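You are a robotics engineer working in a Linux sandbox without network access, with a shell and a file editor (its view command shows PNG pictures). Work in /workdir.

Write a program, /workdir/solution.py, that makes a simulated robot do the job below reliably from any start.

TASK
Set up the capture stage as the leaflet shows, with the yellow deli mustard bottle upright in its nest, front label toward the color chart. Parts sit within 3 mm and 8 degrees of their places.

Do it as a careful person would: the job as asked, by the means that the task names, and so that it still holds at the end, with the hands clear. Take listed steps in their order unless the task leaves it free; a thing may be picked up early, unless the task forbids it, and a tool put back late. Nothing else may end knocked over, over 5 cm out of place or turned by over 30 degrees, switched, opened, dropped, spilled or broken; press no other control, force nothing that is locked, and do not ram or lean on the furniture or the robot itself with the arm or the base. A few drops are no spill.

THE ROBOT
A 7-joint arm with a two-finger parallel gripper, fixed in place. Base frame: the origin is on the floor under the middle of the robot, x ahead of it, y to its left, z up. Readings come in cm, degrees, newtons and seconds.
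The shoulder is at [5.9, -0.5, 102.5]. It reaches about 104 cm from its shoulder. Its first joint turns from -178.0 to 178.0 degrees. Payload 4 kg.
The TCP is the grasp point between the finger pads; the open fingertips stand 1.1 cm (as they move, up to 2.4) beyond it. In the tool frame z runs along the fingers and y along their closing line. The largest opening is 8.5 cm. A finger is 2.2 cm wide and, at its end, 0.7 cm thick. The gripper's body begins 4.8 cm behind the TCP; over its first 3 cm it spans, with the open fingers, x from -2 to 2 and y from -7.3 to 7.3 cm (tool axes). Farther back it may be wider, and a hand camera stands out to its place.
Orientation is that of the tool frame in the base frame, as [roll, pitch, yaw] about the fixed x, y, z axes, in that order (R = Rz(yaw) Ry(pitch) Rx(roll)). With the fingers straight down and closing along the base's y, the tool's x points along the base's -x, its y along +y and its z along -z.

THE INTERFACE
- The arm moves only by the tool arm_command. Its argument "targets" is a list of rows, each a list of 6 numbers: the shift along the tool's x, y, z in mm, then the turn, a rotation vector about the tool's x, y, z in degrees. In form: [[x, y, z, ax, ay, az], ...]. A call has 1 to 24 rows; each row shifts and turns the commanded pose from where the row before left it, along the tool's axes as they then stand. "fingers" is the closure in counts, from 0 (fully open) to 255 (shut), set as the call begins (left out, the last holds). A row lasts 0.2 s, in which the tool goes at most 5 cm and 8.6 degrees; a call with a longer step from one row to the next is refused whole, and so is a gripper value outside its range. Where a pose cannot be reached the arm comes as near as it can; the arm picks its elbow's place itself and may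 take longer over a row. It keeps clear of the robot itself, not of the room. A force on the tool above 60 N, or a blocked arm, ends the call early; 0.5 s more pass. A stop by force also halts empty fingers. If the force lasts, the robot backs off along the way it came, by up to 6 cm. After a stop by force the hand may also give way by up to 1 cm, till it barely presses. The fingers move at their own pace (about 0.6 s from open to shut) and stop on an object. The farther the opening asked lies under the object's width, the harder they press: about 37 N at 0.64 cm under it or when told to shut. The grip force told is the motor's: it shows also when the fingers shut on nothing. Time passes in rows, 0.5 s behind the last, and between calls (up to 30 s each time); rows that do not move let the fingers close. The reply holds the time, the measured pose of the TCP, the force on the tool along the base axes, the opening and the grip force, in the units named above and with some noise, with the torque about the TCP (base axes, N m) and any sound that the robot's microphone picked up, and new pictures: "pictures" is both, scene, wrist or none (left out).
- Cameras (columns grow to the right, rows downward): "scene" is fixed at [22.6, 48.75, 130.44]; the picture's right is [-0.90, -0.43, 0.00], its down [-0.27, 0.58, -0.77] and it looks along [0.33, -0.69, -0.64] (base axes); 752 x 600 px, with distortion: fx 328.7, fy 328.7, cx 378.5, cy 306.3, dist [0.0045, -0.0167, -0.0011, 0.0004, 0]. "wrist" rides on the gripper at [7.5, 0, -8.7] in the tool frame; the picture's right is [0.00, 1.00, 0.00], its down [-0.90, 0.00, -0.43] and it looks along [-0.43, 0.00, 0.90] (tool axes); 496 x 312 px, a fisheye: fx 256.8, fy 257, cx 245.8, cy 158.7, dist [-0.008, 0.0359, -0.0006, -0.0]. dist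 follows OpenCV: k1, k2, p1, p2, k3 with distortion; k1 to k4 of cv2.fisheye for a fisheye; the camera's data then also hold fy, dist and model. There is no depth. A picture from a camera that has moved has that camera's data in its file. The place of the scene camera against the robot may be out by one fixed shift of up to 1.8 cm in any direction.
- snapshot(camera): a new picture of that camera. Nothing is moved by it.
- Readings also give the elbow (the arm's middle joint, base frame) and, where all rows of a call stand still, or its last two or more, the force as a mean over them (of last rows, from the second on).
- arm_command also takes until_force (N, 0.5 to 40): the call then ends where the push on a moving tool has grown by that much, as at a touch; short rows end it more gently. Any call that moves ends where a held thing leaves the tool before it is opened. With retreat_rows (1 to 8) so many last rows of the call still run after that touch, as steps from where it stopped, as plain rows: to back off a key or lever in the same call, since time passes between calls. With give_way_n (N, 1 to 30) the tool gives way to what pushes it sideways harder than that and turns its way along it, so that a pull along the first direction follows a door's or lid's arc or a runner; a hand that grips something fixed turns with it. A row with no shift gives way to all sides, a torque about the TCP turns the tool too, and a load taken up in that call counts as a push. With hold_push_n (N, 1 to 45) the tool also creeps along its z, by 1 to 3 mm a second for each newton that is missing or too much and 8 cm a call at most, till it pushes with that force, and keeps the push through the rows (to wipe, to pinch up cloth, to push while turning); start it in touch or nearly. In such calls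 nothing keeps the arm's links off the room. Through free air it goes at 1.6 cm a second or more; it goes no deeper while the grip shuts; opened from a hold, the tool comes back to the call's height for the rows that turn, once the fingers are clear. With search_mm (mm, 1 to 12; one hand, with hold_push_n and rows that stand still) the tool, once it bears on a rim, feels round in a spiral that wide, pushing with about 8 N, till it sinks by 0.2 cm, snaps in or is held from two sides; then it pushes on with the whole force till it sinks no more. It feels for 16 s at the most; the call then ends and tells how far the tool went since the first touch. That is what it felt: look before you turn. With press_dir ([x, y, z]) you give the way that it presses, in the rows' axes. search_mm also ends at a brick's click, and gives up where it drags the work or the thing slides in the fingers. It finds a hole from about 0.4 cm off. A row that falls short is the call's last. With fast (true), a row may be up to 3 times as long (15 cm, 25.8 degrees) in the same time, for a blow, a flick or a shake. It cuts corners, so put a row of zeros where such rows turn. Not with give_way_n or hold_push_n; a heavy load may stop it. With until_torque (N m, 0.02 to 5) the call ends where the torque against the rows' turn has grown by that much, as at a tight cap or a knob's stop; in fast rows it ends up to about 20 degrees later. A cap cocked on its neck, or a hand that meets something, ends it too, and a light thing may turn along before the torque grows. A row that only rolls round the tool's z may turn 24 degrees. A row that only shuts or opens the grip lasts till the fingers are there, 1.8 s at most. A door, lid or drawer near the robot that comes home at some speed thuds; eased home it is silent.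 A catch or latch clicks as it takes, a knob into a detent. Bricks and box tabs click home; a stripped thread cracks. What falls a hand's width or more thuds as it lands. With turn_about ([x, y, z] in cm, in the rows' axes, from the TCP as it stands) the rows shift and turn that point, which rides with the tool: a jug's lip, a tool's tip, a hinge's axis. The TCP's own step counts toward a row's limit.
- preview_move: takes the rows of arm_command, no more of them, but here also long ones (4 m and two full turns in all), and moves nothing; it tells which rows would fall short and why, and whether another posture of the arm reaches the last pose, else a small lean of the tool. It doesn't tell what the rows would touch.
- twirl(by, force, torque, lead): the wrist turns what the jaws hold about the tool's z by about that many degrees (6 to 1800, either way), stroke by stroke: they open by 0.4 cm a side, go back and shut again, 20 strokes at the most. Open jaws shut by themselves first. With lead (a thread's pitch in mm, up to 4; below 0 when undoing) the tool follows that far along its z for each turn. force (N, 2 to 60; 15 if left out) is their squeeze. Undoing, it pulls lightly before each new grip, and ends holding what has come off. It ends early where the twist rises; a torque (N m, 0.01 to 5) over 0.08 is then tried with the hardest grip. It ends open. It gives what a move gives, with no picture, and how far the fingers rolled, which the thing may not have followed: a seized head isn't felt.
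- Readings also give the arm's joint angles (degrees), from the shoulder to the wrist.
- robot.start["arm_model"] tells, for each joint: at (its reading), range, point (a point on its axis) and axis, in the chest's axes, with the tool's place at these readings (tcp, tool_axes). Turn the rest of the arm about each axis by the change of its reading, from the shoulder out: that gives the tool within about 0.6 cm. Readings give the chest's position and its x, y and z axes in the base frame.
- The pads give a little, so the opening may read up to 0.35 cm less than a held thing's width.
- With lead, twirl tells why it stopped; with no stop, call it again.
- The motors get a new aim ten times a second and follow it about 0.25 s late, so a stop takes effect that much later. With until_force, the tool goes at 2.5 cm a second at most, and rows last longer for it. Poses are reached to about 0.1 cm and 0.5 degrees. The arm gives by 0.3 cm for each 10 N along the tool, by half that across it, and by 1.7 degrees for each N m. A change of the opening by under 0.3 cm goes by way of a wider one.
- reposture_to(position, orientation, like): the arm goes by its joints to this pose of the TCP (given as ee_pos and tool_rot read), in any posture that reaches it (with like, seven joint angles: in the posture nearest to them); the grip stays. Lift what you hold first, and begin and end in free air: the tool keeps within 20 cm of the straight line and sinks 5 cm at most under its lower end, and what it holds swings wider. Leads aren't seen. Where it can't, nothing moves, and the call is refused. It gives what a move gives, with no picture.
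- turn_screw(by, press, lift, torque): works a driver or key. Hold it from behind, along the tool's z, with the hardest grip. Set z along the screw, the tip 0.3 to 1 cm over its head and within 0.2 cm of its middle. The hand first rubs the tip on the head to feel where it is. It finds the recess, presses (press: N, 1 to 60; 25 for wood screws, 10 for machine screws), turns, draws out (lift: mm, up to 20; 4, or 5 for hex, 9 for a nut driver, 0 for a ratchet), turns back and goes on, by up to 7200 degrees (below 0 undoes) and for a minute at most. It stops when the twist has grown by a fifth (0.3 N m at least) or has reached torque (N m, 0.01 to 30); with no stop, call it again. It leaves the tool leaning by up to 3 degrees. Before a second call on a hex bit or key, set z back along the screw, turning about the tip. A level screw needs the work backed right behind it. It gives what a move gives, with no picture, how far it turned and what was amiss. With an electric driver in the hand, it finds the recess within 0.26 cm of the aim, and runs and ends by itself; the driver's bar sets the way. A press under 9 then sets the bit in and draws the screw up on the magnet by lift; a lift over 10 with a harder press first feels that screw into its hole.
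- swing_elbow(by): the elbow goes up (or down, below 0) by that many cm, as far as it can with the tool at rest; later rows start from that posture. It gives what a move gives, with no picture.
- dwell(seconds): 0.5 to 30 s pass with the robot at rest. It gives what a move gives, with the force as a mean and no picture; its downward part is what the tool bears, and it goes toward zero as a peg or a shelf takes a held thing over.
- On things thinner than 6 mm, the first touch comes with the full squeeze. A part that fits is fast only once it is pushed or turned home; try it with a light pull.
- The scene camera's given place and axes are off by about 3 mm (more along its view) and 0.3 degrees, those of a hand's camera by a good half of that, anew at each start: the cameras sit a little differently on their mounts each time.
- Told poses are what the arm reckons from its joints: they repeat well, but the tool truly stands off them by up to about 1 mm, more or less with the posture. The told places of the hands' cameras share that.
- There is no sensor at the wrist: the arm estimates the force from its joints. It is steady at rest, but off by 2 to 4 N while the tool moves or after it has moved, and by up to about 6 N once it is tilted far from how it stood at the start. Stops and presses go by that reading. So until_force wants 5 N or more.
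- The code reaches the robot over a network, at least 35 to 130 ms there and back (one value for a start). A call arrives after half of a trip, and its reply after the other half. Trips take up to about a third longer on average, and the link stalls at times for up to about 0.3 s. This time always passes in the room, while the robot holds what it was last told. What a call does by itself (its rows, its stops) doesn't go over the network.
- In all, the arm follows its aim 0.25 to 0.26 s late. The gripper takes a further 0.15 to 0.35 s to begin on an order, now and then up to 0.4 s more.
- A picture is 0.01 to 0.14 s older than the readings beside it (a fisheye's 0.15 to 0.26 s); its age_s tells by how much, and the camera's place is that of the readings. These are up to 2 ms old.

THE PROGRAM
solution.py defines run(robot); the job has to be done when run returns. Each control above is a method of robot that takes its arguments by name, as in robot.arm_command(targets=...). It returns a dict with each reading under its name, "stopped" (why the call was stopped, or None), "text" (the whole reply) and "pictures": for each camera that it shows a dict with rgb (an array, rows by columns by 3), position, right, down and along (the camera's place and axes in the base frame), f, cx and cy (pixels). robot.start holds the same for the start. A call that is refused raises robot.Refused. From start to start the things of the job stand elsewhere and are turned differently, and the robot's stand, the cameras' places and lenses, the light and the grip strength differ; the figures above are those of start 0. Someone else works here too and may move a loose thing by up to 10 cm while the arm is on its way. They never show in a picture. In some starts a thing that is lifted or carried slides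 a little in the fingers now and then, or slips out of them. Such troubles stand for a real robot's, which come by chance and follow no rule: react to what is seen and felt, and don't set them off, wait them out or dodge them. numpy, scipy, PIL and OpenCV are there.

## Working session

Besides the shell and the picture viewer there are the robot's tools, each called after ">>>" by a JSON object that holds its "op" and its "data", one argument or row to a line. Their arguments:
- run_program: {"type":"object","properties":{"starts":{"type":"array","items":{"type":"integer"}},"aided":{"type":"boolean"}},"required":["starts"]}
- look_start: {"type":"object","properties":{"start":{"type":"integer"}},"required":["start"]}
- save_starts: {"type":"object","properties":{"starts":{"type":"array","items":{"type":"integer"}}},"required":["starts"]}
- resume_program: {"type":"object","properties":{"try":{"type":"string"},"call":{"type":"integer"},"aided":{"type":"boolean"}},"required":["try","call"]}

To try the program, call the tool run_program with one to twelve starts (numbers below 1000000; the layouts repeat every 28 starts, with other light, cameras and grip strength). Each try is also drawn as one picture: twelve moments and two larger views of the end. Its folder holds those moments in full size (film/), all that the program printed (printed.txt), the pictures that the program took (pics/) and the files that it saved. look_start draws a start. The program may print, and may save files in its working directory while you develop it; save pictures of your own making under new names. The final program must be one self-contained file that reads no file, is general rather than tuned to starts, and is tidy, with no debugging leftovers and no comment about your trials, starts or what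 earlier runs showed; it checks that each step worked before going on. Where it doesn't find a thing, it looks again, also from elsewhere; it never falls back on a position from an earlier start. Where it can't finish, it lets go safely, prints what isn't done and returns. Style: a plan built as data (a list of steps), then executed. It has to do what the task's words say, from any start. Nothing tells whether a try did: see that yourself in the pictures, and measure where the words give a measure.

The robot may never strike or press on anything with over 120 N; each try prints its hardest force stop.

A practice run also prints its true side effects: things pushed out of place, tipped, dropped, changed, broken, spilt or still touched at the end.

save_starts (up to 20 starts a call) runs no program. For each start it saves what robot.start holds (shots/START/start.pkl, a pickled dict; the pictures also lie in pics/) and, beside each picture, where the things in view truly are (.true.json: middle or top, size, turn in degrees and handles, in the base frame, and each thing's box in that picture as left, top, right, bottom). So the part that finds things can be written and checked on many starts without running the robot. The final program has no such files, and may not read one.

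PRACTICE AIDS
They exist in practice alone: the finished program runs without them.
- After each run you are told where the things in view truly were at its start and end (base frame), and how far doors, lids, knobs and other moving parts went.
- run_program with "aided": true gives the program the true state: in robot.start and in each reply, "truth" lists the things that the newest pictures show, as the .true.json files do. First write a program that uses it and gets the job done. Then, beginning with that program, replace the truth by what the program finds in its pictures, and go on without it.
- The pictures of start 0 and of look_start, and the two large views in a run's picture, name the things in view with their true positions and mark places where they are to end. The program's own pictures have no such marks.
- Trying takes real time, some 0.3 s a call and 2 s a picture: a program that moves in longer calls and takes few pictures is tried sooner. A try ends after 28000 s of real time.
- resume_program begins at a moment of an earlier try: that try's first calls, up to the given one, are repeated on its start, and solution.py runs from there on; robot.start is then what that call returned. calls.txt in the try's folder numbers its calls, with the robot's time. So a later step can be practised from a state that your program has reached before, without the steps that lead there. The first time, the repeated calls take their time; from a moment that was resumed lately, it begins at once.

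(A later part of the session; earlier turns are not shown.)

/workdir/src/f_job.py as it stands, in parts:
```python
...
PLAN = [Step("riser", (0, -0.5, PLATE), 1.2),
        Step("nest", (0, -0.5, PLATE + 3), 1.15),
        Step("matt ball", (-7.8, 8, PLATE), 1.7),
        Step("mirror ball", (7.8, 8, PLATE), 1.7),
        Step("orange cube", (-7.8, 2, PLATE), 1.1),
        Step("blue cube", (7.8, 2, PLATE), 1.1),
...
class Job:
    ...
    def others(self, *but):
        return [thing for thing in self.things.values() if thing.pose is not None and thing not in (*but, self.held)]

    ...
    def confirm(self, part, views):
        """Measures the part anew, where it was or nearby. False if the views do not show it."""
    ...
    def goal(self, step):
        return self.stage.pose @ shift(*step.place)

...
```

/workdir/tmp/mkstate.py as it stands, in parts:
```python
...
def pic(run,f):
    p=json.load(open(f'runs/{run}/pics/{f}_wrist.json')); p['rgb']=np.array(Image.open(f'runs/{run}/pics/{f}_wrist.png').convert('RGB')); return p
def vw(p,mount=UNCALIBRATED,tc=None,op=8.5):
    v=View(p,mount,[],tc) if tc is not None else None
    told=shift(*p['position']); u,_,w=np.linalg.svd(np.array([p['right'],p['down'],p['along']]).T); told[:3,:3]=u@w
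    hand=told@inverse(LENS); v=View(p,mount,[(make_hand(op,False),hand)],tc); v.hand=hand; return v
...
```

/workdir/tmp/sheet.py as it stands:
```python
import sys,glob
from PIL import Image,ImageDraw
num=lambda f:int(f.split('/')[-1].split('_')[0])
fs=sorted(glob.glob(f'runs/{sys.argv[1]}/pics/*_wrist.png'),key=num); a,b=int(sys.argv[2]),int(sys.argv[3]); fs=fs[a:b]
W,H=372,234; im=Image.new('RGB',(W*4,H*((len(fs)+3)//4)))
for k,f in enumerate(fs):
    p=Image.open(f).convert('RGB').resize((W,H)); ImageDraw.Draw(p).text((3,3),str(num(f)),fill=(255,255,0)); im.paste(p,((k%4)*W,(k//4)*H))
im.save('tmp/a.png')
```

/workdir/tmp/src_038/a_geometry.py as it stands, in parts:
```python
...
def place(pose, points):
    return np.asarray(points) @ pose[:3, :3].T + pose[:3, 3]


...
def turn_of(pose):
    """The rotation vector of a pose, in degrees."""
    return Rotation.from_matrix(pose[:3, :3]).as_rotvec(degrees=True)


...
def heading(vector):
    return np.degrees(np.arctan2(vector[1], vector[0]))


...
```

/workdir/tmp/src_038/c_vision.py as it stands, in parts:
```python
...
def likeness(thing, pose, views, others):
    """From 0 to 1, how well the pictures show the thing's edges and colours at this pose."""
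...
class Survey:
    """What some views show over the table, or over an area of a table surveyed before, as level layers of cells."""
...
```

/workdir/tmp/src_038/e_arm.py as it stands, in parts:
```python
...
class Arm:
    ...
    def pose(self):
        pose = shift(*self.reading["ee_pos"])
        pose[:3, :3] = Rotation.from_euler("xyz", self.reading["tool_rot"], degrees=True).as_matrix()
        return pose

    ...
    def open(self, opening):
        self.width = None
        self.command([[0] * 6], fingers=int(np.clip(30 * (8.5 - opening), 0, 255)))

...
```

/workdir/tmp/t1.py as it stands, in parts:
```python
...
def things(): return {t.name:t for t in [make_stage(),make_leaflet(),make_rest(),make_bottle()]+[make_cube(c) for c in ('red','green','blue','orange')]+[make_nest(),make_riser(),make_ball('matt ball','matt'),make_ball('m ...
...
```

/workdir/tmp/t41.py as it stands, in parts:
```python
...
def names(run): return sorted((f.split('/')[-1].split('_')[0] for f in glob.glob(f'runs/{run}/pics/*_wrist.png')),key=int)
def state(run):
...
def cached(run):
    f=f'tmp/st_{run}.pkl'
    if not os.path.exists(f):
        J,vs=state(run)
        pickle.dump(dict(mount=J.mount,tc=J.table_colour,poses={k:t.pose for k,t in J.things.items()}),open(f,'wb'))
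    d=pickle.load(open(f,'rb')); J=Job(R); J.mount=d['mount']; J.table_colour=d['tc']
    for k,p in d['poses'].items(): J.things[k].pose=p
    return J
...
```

View /workdir/tmp/a.png

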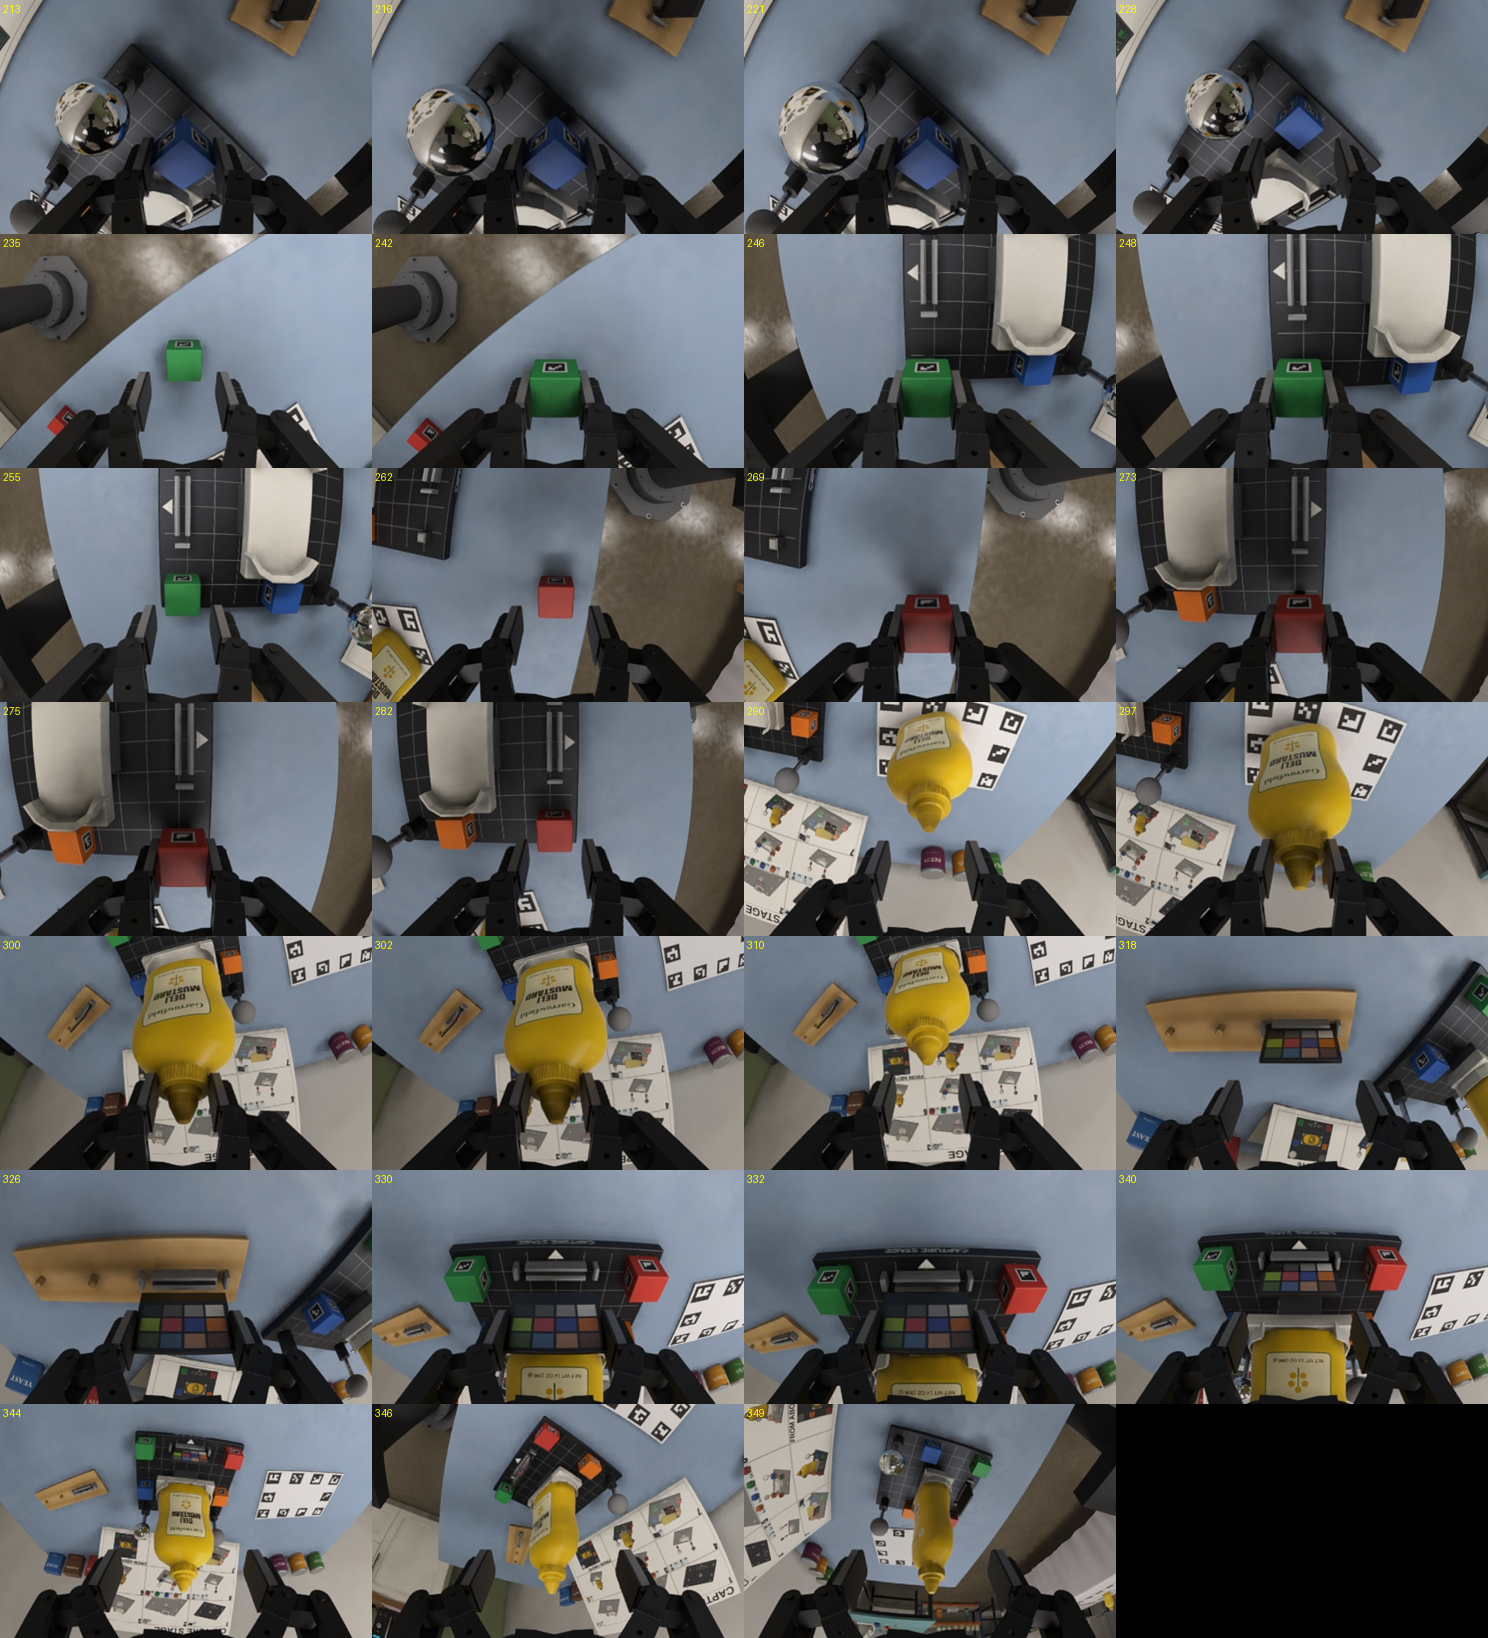

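```bash
cd /workdir && python3 tmp/sheet.py 038_start141 13 21; cat > tmp/t55.py <<'EOF'
exec(open('tmp/t41.py').read().split("if __name__=='__main__':\n    for run")[0])
run='038_start141'; J=cached(run); nest=J.things['nest']; print('survey',place(nest.pose,nest.middle),heading(nest.pose[:,0]))
J.table=Survey([vw(pic(run,f)) for f in names(run)[1:7]]); J.things['riser'].pose=J.goal(PLAN[0])
for fs in ('061','076,078,081','086'):
    vs=[vw(pic(run,f),J.mount,J.table_colour,6.8 if len(fs)<4 else 8.5) for f in fs.split(',')]; print(fs,J.confirm(nest,vs),place(nest.pose,nest.middle),heading(nest.pose[:,0]),likeness(nest,nest.pose,vs,J.others(nest)))
EOF
python3 tmp/t55.py
```

```text
survey [52.61 -0.86 75.55] 100.33485115003154
061 True [52.56 -0.78 75.55] 100.48975777105046 0.6118156514648914
076,078,081 True [43.02 -3.3  75.55] 100.8349810270127 0.8067394948204955
086 True [43.07 -3.38 75.55] 100.92092721666795 0.7466194167119392
```

View /workdir/tmp/a.png

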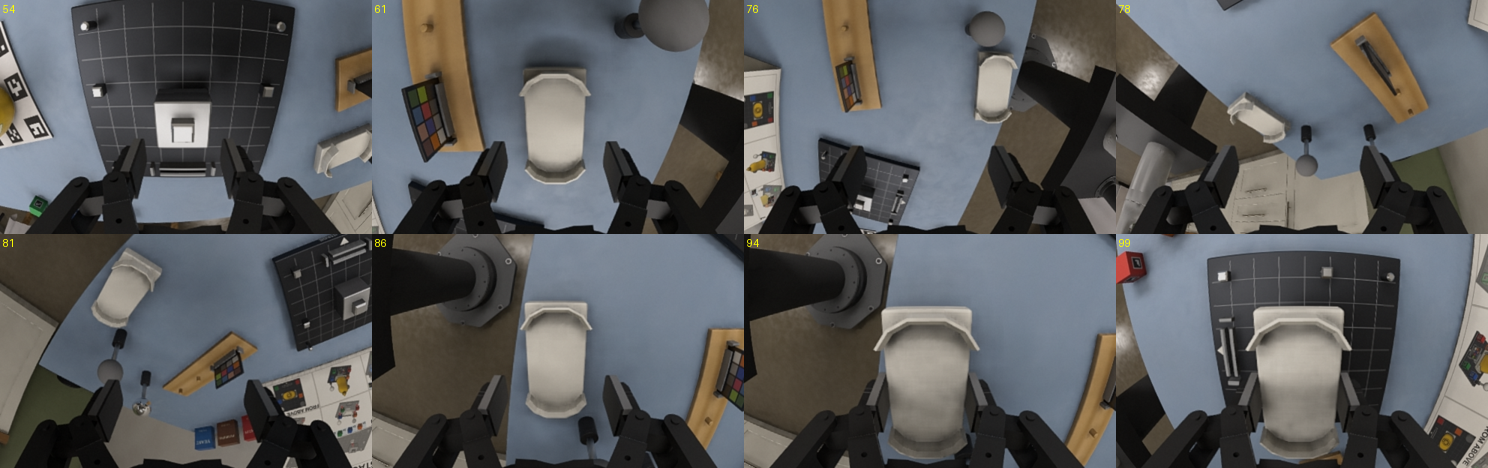

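>>> {"op": "run_program", "data": {
  "starts": [152,155,156,157,158,160,161,162]
}}

```text
start 152: the program ran to its end; ended at 774 s after 387 calls; force stops 0; side effects: cs cube green on the floor; picture: runs/039_start152/film.png
truly, at the start (base frame, cm): capture stage middle [51.6, 23.2, 75.6], turned -86.0 degrees; riser block middle [73.1, -6.2, 76.0], turned 17.0 degrees; bottle nest middle [47.4, 1.8, 75.5], turned -62.0 degrees; deli mustard bottle middle [55.1, 39.4, 83.7], turned -167.0 degrees; red marker cube middle [43.9, 56.1, 75.5], turned -12.0 degrees; green marker cube middle [44.3, 43.7, 75.5], turned 96.0 degrees; blue marker cube middle [46.4, 63.3, 75.5], turned 42.0 degrees; orange marker cube middle [42.2, 50.0, 75.5], turned 81.0 degrees; matt reference ball middle [57.1, -3.3, 79.8], turned 59.0 degrees; mirror reference ball middle [41.2, -13.3, 78.9], turned 23.0 degrees; color chart middle [59.2, 4.2, 77.4], turned -91.0 degrees; small marker board middle [57.0, 48.0, 74.2], turned -93.0 degrees
truly, at the end (base frame, cm): capture stage middle [51.6, 23.2, 75.6], turned -86.0 degrees; bottle nest middle [51.2, 23.2, 79.9], turned -86.0 degrees; deli mustard bottle middle [55.1, 39.4, 83.7], turned -167.0 degrees; red marker cube middle [43.9, 56.1, 75.5], turned -12.0 degrees; green marker cube middle [-15.5, 58.0, 1.5], turned -148.0 degrees; blue marker cube middle [54.3, 15.5, 76.9], turned 5.0 degrees; orange marker cube middle [53.0, 31.0, 76.9], turned 4.0 degrees; matt reference ball middle [59.0, 31.6, 80.3], turned 94.0 degrees; mirror reference ball middle [60.2, 16.0, 80.3], turned 57.0 degrees; color chart middle [59.2, 4.2, 77.4], turned -91.0 degrees; small marker board middle [57.0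, 48.0, 74.2], turned -93.0 degrees
green cube: it slipped out of the grip
green cube: it is not to be seen
green cube: it is not to be seen
green cube: it is not to be seen
green cube: it is not to be seen
green cube: giving up
Not done: green cube, red cube, bottle, chart.

start 155: the program ran to its end; ended at 1758 s after 1119 calls; force stops 0; side effects: none; picture: runs/039_start155/film.png
truly, at the start (base frame, cm): capture stage middle [60.1, 27.3, 75.6], turned -93.0 degrees; riser block middle [44.5, 21.9, 76.0], turned 105.0 degrees; bottle nest middle [49.6, 2.8, 75.5], turned 34.0 degrees; deli mustard bottle middle [64.5, 46.7, 83.7], turned 127.0 degrees; red marker cube middle [45.0, 54.8, 75.5], turned -116.0 degrees; green marker cube middle [46.6, 66.3, 75.5], turned 109.0 degrees; blue marker cube middle [46.1, 40.4, 75.5], turned 20.0 degrees; orange marker cube middle [51.1, 48.9, 75.5], turned 98.0 degrees; matt reference ball middle [66.4, -16.6, 78.9], turned 31.0 degrees; mirror reference ball middle [75.6, 18.5, 78.9], turned 54.0 degrees; color chart middle [63.0, 9.0, 77.4], turned -90.0 degrees; plywood parts rest middle [63.0, 3.0, 75.0], turned -90.0 degrees
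truly, at the end (base frame, cm): capture stage middle [60.1, 27.3, 75.6], turned -93.0 degrees; riser block middle [51.8, -22.3, 76.0], turned 30.0 degrees; bottle nest middle [49.6, 2.8, 75.5], turned 34.0 degrees; deli mustard bottle middle [64.5, 46.7, 83.7], turned 127.0 degrees; red marker cube middle [45.0, 54.8, 75.5], turned -116.0 degrees; green marker cube middle [46.6, 66.3, 75.5], turned 109.0 degrees; blue marker cube middle [46.1, 40.4, 75.5], turned 20.0 degrees; orange marker cube middle [51.1, 48.9, 75.5], turned 98.0 degrees; matt reference ball middle [66.4, -16.6, 78.9], turned 31.0 degrees; mirror reference ball middle [75.6, 18.5, 78.9], turned 54.0 degrees; color chart middle [63.0, 9.0, 77.4], turned -90.0 degrees; plywood parts rest middle [63.0, 3.0, 75.0], turned -90.0 degrees
riser: the stage is not where it was
riser: the stage is not where it was
riser: it does not go into its place
riser: it does not go into its place
riser: it does not go into its place
riser: it does not go into its place
riser: it does not go into its place
riser: it slipped out of the grip
riser: it does not go into its place
riser: it does not go into its place
riser: it does not go into its place
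riser: it does not go into its place
riser: it does not go into its place
riser: giving up
Not done: riser, nest, matt ball, mirror ball, orange cube, blue cube, green cube, red cube, bottle, chart.

start 156: the program ran to its end; ended at 520 s after 294 calls; force stops 0; side effects: none; picture: runs/039_start156/film.png
truly, at the start (base frame, cm): capture stage middle [57.1, 17.9, 75.6], turned -92.0 degrees; riser block middle [65.7, 3.4, 76.0], turned 89.0 degrees; bottle nest middle [43.4, -1.9, 75.5], turned -53.0 degrees; deli mustard bottle middle [58.9, 37.2, 83.7], turned 77.0 degrees; red marker cube middle [45.0, 36.4, 75.5], turned -164.0 degrees; green marker cube middle [43.3, 42.9, 75.5], turned -51.0 degrees; blue marker cube middle [40.5, 10.0, 75.5], turned 44.0 degrees; orange marker cube middle [46.0, 65.6, 75.5], turned -66.0 degrees; matt reference ball middle [56.8, -23.3, 78.9], turned 41.0 degrees; mirror reference ball middle [46.1, -16.1, 78.9], turned -128.0 degrees; color chart middle [58.0, -1.0, 77.4], turned -90.0 degrees; plywood parts rest middle [58.0, -7.0, 75.0], turned -90.0 degrees
truly, at the end (base frame, cm): capture stage middle [57.1, 17.9, 75.6], turned -92.0 degrees; riser block middle [56.6, 17.9, 77.4], turned 89.0 degrees; bottle nest middle [56.6, 17.9, 79.9], turned -92.0 degrees; deli mustard bottle middle [56.5, 17.9, 89.3], turned -92.0 degrees; red marker cube middle [49.6, 26.0, 76.9], turned 178.0 degrees; green marker cube middle [49.1, 10.4, 76.9], turned -92.0 degrees; blue marker cube middle [58.9, 10.0, 76.9], turned 89.0 degrees; orange marker cube middle [59.3, 25.6, 76.9], turned -92.0 degrees; matt reference ball middle [65.3, 25.5, 80.3], turned 85.0 degrees; mirror reference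 ball middle [64.9, 9.9, 80.3], turned -99.0 degrees; color chart middle [49.3, 18.2, 77.9], turned -91.0 degrees; plywood parts rest middle [58.0, -7.0, 75.0], turned -90.0 degrees; capture stage leaflet middle [86.9, 16.8, 87.3], turned -74.0 degrees
The stage is set up.

start 157: the program ran to its end; ended at 584 s after 313 calls; force stops 0; side effects: none; picture: runs/039_start157/film.png
truly, at the start (base frame, cm): capture stage middle [69.0, 13.0, 75.6], turned -90.0 degrees; riser block middle [52.8, 7.4, 76.0], turned 133.0 degrees; bottle nest middle [59.1, -7.4, 75.5], turned 6.0 degrees; deli mustard bottle middle [74.4, 29.8, 83.7], turned 131.0 degrees; red marker cube middle [62.7, 44.1, 75.5], turned -140.0 degrees; green marker cube middle [67.5, 57.4, 75.5], turned 72.0 degrees; blue marker cube middle [62.8, 31.8, 75.5], turned 136.0 degrees; orange marker cube middle [55.3, 24.7, 75.5], turned -63.0 degrees; matt reference ball middle [63.8, -15.7, 78.9], turned -38.0 degrees; mirror reference ball middle [86.7, -11.9, 78.9], turned 177.0 degrees; color chart middle [73.1, -9.1, 77.4], turned -90.0 degrees; plywood parts rest middle [73.1, -15.1, 75.0], turned -90.0 degrees
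truly, at the end (base frame, cm): capture stage middle [69.0, 13.0, 75.6], turned -90.0 degrees; riser block middle [68.5, 13.0, 77.4], turned 180.0 degrees; bottle nest middle [68.5, 13.0, 79.9], turned 90.0 degrees; deli mustard bottle middle [68.6, 13.0, 89.3], turned -89.0 degrees; red marker cube middle [61.3, 20.8, 76.9], turned 90.0 degrees; green marker cube middle [61.2, 5.2, 76.9], turned 89.0 degrees; blue marker cube middle [71.0, 5.1, 76.9], turned 91.0 degrees; matt reference ball middle [77.1, 20.8, 80.3], turned -8.0 degrees; mirror reference ball middle [77.0, 5.2, 80.3], turned -168.0 degrees; color chart middle [61.2, 13.0, 77.9], turned -90.0 degrees; plywood parts rest middle [73.2, -15.1, 75.0], turned -90.0 degrees
riser: it slipped out of the grip
The stage is set up.

start 158: the program ran to its end; ended at 881 s after 461 calls; force stops 0; side effects: none; picture: runs/039_start158/film.png
truly, at the start (base frame, cm): capture stage middle [54.0, 13.0, 75.6], turned -90.0 degrees; riser block middle [41.9, -21.0, 76.0], turned -155.0 degrees; bottle nest middle [46.7, -10.0, 75.5], turned -100.0 degrees; deli mustard bottle middle [55.9, 35.4, 83.7], turned -24.0 degrees; red marker cube middle [40.5, 3.9, 75.5], turned -3.0 degrees; green marker cube middle [48.8, 56.7, 75.5], turned -144.0 degrees; blue marker cube middle [39.7, 46.8, 75.5], turned -106.0 degrees; orange marker cube middle [68.9, 23.1, 75.5], turned 39.0 degrees; matt reference ball middle [38.5, -10.3, 78.9], turned -148.0 degrees; mirror reference ball middle [68.7, -15.1, 78.9], turned -98.0 degrees; color chart middle [57.8, -6.1, 77.4], turned -91.0 degrees; plywood parts rest middle [57.7, -12.1, 75.0], turned -91.0 degrees
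truly, at the end (base frame, cm): capture stage middle [54.0, 13.0, 75.6], turned -90.0 degrees; riser block middle [53.5, 13.0, 77.4], turned -90.0 degrees; bottle nest middle [53.5, 13.0, 79.9], turned -90.0 degrees; deli mustard bottle middle [53.6, 12.9, 89.3], turned -91.0 degrees; red marker cube middle [46.2, 20.8, 76.9], turned 90.0 degrees; green marker cube middle [46.2, 5.2, 76.9], turned 180.0 degrees; blue marker cube middle [56.0, 5.2, 76.9], turned -180.0 degrees; orange marker cube middle [56.0, 20.8, 76.9], turned -90.0 degrees; matt reference ball middle [62.0, 20.8, 80.3], turned -103.0 degrees; mirror reference ball middle [62.0, 5.2, 80.3], turned -75.0 degrees; color chart middle [46.2, 13.0, 77.9], turned -90.0 degrees; plywood parts rest middle [57.7, -12.0, 75.0], turned -91.0 degrees; capture stage leaflet middle [84.2, 12.0, 87.3], turned -86.0 degrees
blue cube: it sits in the fingers so that it cannot be put there
chart: it slipped out of the grip
chart: it sits in the fingers so that it cannot be put there
The stage is set up.

start 160: the program ran to its end; ended at 493 s after 287 calls; force stops 0; side effects: none; picture: runs/039_start160/film.png
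truly, at the start (base frame, cm): capture stage middle [64.9, 6.1, 75.6], turned -88.0 degrees; riser block middle [54.1, -35.0, 76.0], turned 24.0 degrees; bottle nest middle [54.5, -12.5, 75.5], turned -87.0 degrees; deli mustard bottle middle [71.3, 26.0, 83.7], turned 110.0 degrees; red marker cube middle [48.3, 33.6, 75.5], turned -15.0 degrees; green marker cube middle [52.3, 23.7, 75.5], turned -102.0 degrees; blue marker cube middle [48.0, 43.7, 75.5], turned -103.0 degrees; orange marker cube middle [50.6, 15.7, 75.5], turned 160.0 degrees; matt reference ball middle [49.1, 0.0, 78.9], turned -144.0 degrees; mirror reference ball middle [62.5, -17.1, 78.9], turned 21.0 degrees; color chart middle [71.3, -14.8, 77.4], turned -91.0 degrees; plywood parts rest middle [71.2, -20.8, 75.0], turned -91.0 degrees
truly, at the end (base frame, cm): capture stage middle [64.9, 6.1, 75.6], turned -88.0 degrees; riser block middle [64.3, 6.1, 77.4], turned 92.0 degrees; bottle nest middle [64.4, 6.1, 79.9], turned -88.0 degrees; deli mustard bottle middle [64.3, 6.2, 89.3], turned -88.0 degrees; red marker cube middle [56.8, 13.6, 76.9], turned 2.0 degrees; green marker cube middle [57.4, -2.0, 76.9], turned -87.0 degrees; blue marker cube middle [67.2, -1.6, 76.9], turned 3.0 degrees; matt reference ball middle [72.6, 14.2, 80.3], turned -126.0 degrees; mirror reference ball middle [73.1, -1.4, 80.3], turned 39.0 degrees; color chart middle [57.1, 5.8, 77.9], turned -88.0 degrees; plywood parts rest middle [71.2, -20.7, 75.0], turned -91.0 degrees; capture stage leaflet middle [93.8, 5.6, 87.3], turned -87.0 degrees
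The stage is set up.

start 161: the program ran to its end; ended at 548 s after 306 calls; force stops 0; side effects: none; picture: runs/039_start161/film.png
truly, at the start (base frame, cm): capture stage middle [53.9, 25.7, 75.6], turned -91.0 degrees; riser block middle [38.6, 20.3, 76.0], turned 75.0 degrees; bottle nest middle [46.1, 6.1, 75.5], turned -54.0 degrees; deli mustard bottle middle [55.6, 45.3, 83.7], turned 1.0 degrees; red marker cube middle [37.5, 43.1, 75.5], turned -150.0 degrees; green marker cube middle [39.0, 54.9, 75.5], turned -67.0 degrees; blue marker cube middle [69.9, 36.3, 75.5], turned -178.0 degrees; orange marker cube middle [43.5, 69.4, 75.5], turned 42.0 degrees; matt reference ball middle [66.9, 2.7, 78.9], turned 1.0 degrees; mirror reference ball middle [36.7, 6.1, 78.9], turned 49.0 degrees; color chart middle [57.6, 8.6, 77.4], turned -92.0 degrees
truly, at the end (base frame, cm): capture stage middle [53.9, 25.7, 75.6], turned -91.0 degrees; riser block middle [53.4, 25.6, 77.4], turned 88.0 degrees; bottle nest middle [53.4, 25.6, 79.9], turned -92.0 degrees; deli mustard bottle middle [53.3, 25.6, 89.3], turned -92.0 degrees; red marker cube middle [46.3, 33.6, 76.9], turned 179.0 degrees; green marker cube middle [46.0, 18.0, 76.9], turned -91.0 degrees; blue marker cube middle [55.8, 17.8, 76.9], turned 89.0 degrees; orange marker cube middle [56.0, 33.4, 76.9], turned 0.0 degrees; matt reference ball middle [62.0, 33.3, 80.3], turned 30.0 degrees; mirror reference ball middle [61.7, 17.8, 80.3], turned 63.0 degrees; color chart middle [46.1, 25.7, 77.9], turned -90.0 degrees; plywood parts rest middle [57.4, 2.6, 75.0], turned -92.0 degrees; capture stage leaflet middle [85.7, 28.7, 87.3], turned -82.0 degrees
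The stage is set up.

start 162: the program ran to its end; ended at 696 s after 399 calls; force stops 0; side effects: none; picture: runs/039_start162/film.png
truly, at the start (base frame, cm): capture stage middle [68.7, 12.1, 75.6], turned -88.0 degrees; riser block middle [75.4, -30.3, 76.0], turned 7.0 degrees; bottle nest middle [51.7, -1.3, 75.5], turned -64.0 degrees; deli mustard bottle middle [60.4, 36.1, 83.7], turned 100.0 degrees; red marker cube middle [58.0, 60.8, 75.5], turned -152.0 degrees; green marker cube middle [51.9, 22.5, 75.5], turned 163.0 degrees; blue marker cube middle [51.4, 14.8, 75.5], turned 141.0 degrees; orange marker cube middle [48.6, 39.2, 75.5], turned 7.0 degrees; matt reference ball middle [72.6, -20.3, 78.9], turned -136.0 degrees; mirror reference ball middle [55.7, -26.4, 78.9], turned -167.0 degrees; color chart middle [66.3, -5.3, 77.4], turned -89.0 degrees; plywood parts rest middle [66.4, -11.3, 75.0], turned -89.0 degrees
truly, at the end (base frame, cm): capture stage middle [68.7, 12.1, 75.6], turned -88.0 degrees; riser block middle [68.2, 12.0, 77.4], turned 92.0 degrees; bottle nest middle [68.1, 12.0, 79.9], turned -88.0 degrees; deli mustard bottle middle [68.1, 12.0, 89.3], turned -87.0 degrees; red marker cube middle [60.6, 19.6, 76.9], turned -176.0 degrees; green marker cube middle [61.3, 4.0, 76.9], turned -178.0 degrees; blue marker cube middle [71.1, 4.4, 76.9], turned 92.0 degrees; orange marker cube middle [70.4, 19.9, 76.9], turned 3.0 degrees; matt reference ball middle [76.4, 20.2, 80.3], turned -104.0 degrees; mirror reference ball middle [77.0, 4.6, 80.3], turned 25.0 degrees; color chart middle [60.9, 11.8, 77.9], turned -88.0 degrees; plywood parts rest middle [66.4, -11.3, 75.0], turned -89.0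 degrees; capture stage leaflet middle [95.3, 10.8, 87.3], turned -96.0 degrees
mirror ball: it slipped out of the grip
mirror ball: it slipped out of the grip
The stage is set up.
```

```bash
cd /workdir && python3 tmp/sheet.py 039_start155 1 21; cat > tmp/t56.py <<'EOF'
exec(open('tmp/t41.py').read().split("if __name__=='__main__':\n    for run")[0])
run='039_start155'; J,vs=state(run); print(names(run)[:30], len(vs))
print('mount',J.mount[:3,3],turn_of(J.mount))
for k,t in J.things.items(): print(k,None if t.pose is None else (place(t.pose,t.middle),round(heading(t.pose[:,0]),1),round(likeness(t,t.pose,vs,J.others(t)),2)))
EOF
python3 tmp/t56.py; sed -n 1,140p src/c_vision.py
```

```text
['000', '007', '012', '014', '017', '019', '022', '025', '029', '036', '045', '048', '052', '059', '065', '074', '078', '082', '089', '095', '097', '100', '102', '105', '107', '112', '120', '124', '126', '131'] 8
mount [ 0.14  0.17 -0.14] [ 0.12  0.12 -0.  ]
stage (array([64.73, 27.08, 75.56]), np.float64(87.2), np.float64(0.39))
leaflet (array([91.13, 25.7 , 87.25]), np.float64(-92.3), np.float64(0.81))
marker board (array([66.55, 55.14, 74.2 ]), np.float64(74.7), np.float64(0.92))
parts rest (array([62.75,  3.06, 74.45]), np.float64(90.0), np.float64(0.8))
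bottle (array([64.25, 46.71, 83.7 ]), np.float64(126.3), np.float64(0.86))
chart (array([62.77,  9.07, 77.4 ]), np.float64(89.7), np.float64(0.48))
red cube (array([44.86, 54.78, 75.5 ]), np.float64(70.4), np.float64(0.79))
green cube (array([46.36, 66.29, 75.5 ]), np.float64(107.9), np.float64(0.85))
blue cube (array([45.9, 40.4, 75.5]), np.float64(18.9), np.float64(0.85))
orange cube (array([50.9 , 48.87, 75.5 ]), np.float64(97.4), np.float64(0.71))
nest (array([49.45,  2.97, 75.55]), np.float64(33.9), np.float64(0.8))
riser (array([44.32, 21.94, 76.1 ]), np.float64(15.1), np.float64(0.81))
matt ball (array([ 66.21, -16.48,  78.92]), np.float64(0.0), np.float64(0.83))
mirror ball (array([75.33, 18.54, 78.92]), np.float64(0.0), np.float64(0.75))


# ---------------------------------------------------------------- seeing

# log(red / green) and log(blue / green) against the table top, and how widely they scatter
TINTS = [("table", 0, 0, 0.04), ("plain", 0.11, -0.13, 0.04), ("wood", 0.31, -0.5, 0.06),
         ("yellow", 0.22, -0.9, 0.15), ("yellow", 0.3, -1.45, 0.2),
         ("orange", 0.55, -0.55, 0.11), ("orange", 0.7, -1.1, 0.18),
         ("red", 0.85, -0.16, 0.17), ("red", 1.4, -0.2, 0.25),
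         ("green", -0.42, -0.48, 0.14), ("green", -0.9, -0.8, 0.25),
         ("blue", -0.22, 0.32, 0.1), ("blue", -0.6, 0.55, 0.2)]
WORK_AREA = (28, 104), (-52, 82)
CELL = 0.5
PROP = 0.8                                         # a part this near to another thing may rest on it
FREE = np.array([1.5, 1.5, 1.5, 20, 20, 20])       # the play of a pose that nothing is known of, in cm and degrees


def cells_of(area):
    return np.stack(np.meshgrid(*(np.arange(*span, CELL) for span in area), [0], indexing="ij"), -1)[:, :, 0]


CELLS = cells_of(WORK_AREA)


def cell_of(points):
    index = ((points[:, :2] - CELLS[0, 0, :2]) / CELL).round().astype(int)
    return tuple(np.clip(index, 0, np.array(CELLS.shape[:2]) - 1).T)


def sample(image, pixels):
    pixels = np.asarray(pixels, np.float32)
    flat = pixels.reshape(-1, 2)
    rows = np.pad(flat, ((0, 1024 - len(flat) % 1024), (0, 0))).reshape(-1, 1024, 2)
    values = cv2.remap(image, rows, None, cv2.INTER_LINEAR, borderMode=cv2.BORDER_REPLICATE)
    return values.reshape(-1, *image.shape[2:])[:len(flat)].reshape(*pixels.shape[:-1], *image.shape[2:])


def ramp(values, start, end):
    return np.clip((values - start) / (end - start), 0, 1)


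def roughness(light):
    """From 0 to 1, how much fine pattern there is round each pixel."""
    return ramp(cv2.GaussianBlur(abs(light - cv2.GaussianBlur(light, (0, 0), 1.5)), (0, 0), 1.2), 0.02, 0.05)


class View:
    """A picture of the wrist camera. `covers` are the (thing, pose) pairs that ride with it and hide the room."""

    def __init__(self, picture, mount, covers, table_colour=None):
        self.lens, self.covers = picture, covers
        u, _, v = np.linalg.svd(np.array([picture["right"], picture["down"], picture["along"]]).T)
        self.told = shift(*picture["position"])
        self.told[:3, :3] = u @ v
        self.pose = self.told @ mount
        rgb = cv2.GaussianBlur(picture["rgb"].astype(np.float32), (0, 0), 0.6)
        logs = np.log(rgb + 8)
        self.table_colour = self.find_table_colour(logs) if table_colour is None else table_colour
        red, green, blue = rgb.transpose(2, 0, 1) / np.exp(self.table_colour.mean())
        self.shades = np.dstack([(red + green + blue) / 3, 1.5 * (red - green), 1.5 * blue - 0.75 * (red + green)])
        self.colours = self.sort_colours(logs - self.table_colour, ramp(rgb, 235, 250))

    @property
    def eye(self):
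        return self.pose[:3, 3]

    def pixels(self, points):
        x, y, z = np.moveaxis((points - self.eye) @ self.pose[:3, :3], -1, 0)
        off_axis = np.hypot(x, y) + 1e-9
        angle = np.minimum(np.arctan2(off_axis, z), 1.5)
        scale = angle * np.polyval([*self.lens["dist"][3::-1], 1], angle ** 2) / off_axis
        return np.stack([self.lens["f"] * scale * x + self.lens["cx"],
                         self.lens["fy"] * scale * y + self.lens["cy"]], axis=-1)

    def frames(self, pixels):
        return np.all((pixels > 3) & (pixels < np.array(self.lens["rgb"].shape[1::-1]) - 4), axis=-1)

    def sees(self, points, others=(), but=None):
        seen = self.frames(self.pixels(points))
        for thing, pose in [*self.covers, *((thing, thing.pose) for thing in others)]:
            if thing is not but and seen.any():
                grown = 0.15 if thing.name == "hand" else -0.03
                seen[seen] = ~thing.blocks(pose, self.eye, points[seen], 1.0, grown)
        return seen

    def find_table_colour(self, logs):
        """The table top is the bluest wide surface."""
        points = patch((40, 90), (-30, 60), (TABLE, TABLE), 60)
        colours = sample(logs, self.pixels(points[self.sees(points)]))
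        colours = colours[colours[:, 1] > np.percentile(colours[:, 1], 80) - 0.7]
        blueness = colours[:, 2] - colours[:, 0]
        return np.median(colours[abs(blueness - np.percentile(blueness, 80)) < 0.05], axis=0)

    @staticmethod
    def sort_colours(logs, clipped):
        """For each colour, a picture of how much each pixel belongs to it. Where red is clipped, it may be redder."""
        light, redness, blueness = logs.mean(axis=2), logs[..., 0] - logs[..., 1], logs[..., 2] - logs[..., 1]
        warm = np.maximum(ramp(redness, 0.11, 0.21), ramp(blueness, -0.25, -0.38))
        colours = collections.defaultdict(float)
        for more in 0, 0.25, 0.45:
            odds = collections.defaultdict(float)
            for name, a, b, width in TINTS:
                apart = np.hypot(redness + more * warm * clipped[..., 0] - a, blueness - b)
                odds[name] += np.exp(-apart / width) / width ** 2
            total = sum(odds.values())
            colours.update({name: np.maximum(colours[name], value / total) for name, value in odds.items()})
        plain, table, lit = np.maximum(colours["plain"], clipped.min(axis=2)), colours["table"], ramp(light, -0.8, -0.5)
        untinted = ramp(np.ptp(logs + clipped * (logs.max(axis=2, keepdims=True) - logs), axis=2), 0.14, 0.07)
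        busy, even = roughness(light), 1 - roughness(np.logaddexp(light, -1.3))    # dark patches are grainy
        colours.update(plain=plain, black=(plain + table) * (1 - lit), metal=plain * ramp(light, -1.0, -0.6), busy=busy,
                       matt=plain * ramp(light, -1.2, -0.7) * (1 - busy), white=plain * ramp(light, -0.7, -0.1),
                       colourful=1 - plain - table - colours["wood"], grey=plain + table * (1 - lit),
                       ink=1 - (table + colours["wood"]) * lit,
                       blank=np.maximum(1 - lit, plain * ramp(light, -0.05, -0.3)) * even,
                       light=ramp(light, -0.9, -0.2), dark=1 - lit, bare=table * ramp(light, -1.3, -0.8),
                       top=np.maximum(table, untinted))
        for name in *CUBE_COLOURS, "yellow":
            own = colours[name]
            colours.update({f"smooth {name}": own * (1 - busy), f"patterned {name}": own * busy,
                            f"not {name}": 1 - own})
        return {name: np.uint8(255 * np.clip(share, 0, 1)) for name, share in colours.items()}

    def colour(self, name):
        return self.colours[name] / np.float32(255)

    def paint(self, picture, points, value):
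        """Fills the outline of a convex piece in a picture of this view."""
        pixels = self.pixels(points)
        if self.frames(pixels).any():
            cv2.fillConvexPoly(picture, cv2.convexHull(pixels.round().astype(np.int32)), value)

    def clear_of(self, covers, margin):
        """A mask of the pixels that these (thing, pose) pairs do not cover."""
        clear = np.pad(np.ones(np.array(self.shades.shape[:2]) - 2, np.uint8), 1)
        for thing, pose in covers:
            for solid in thing.solids:
                self.paint(clear, place(pose, solid.corners), 0)
        return cv2.erode(clear, np.ones((2 * margin + 1,) * 2)).astype(np.float32)

    def news(self, colours, others, table_top):
```

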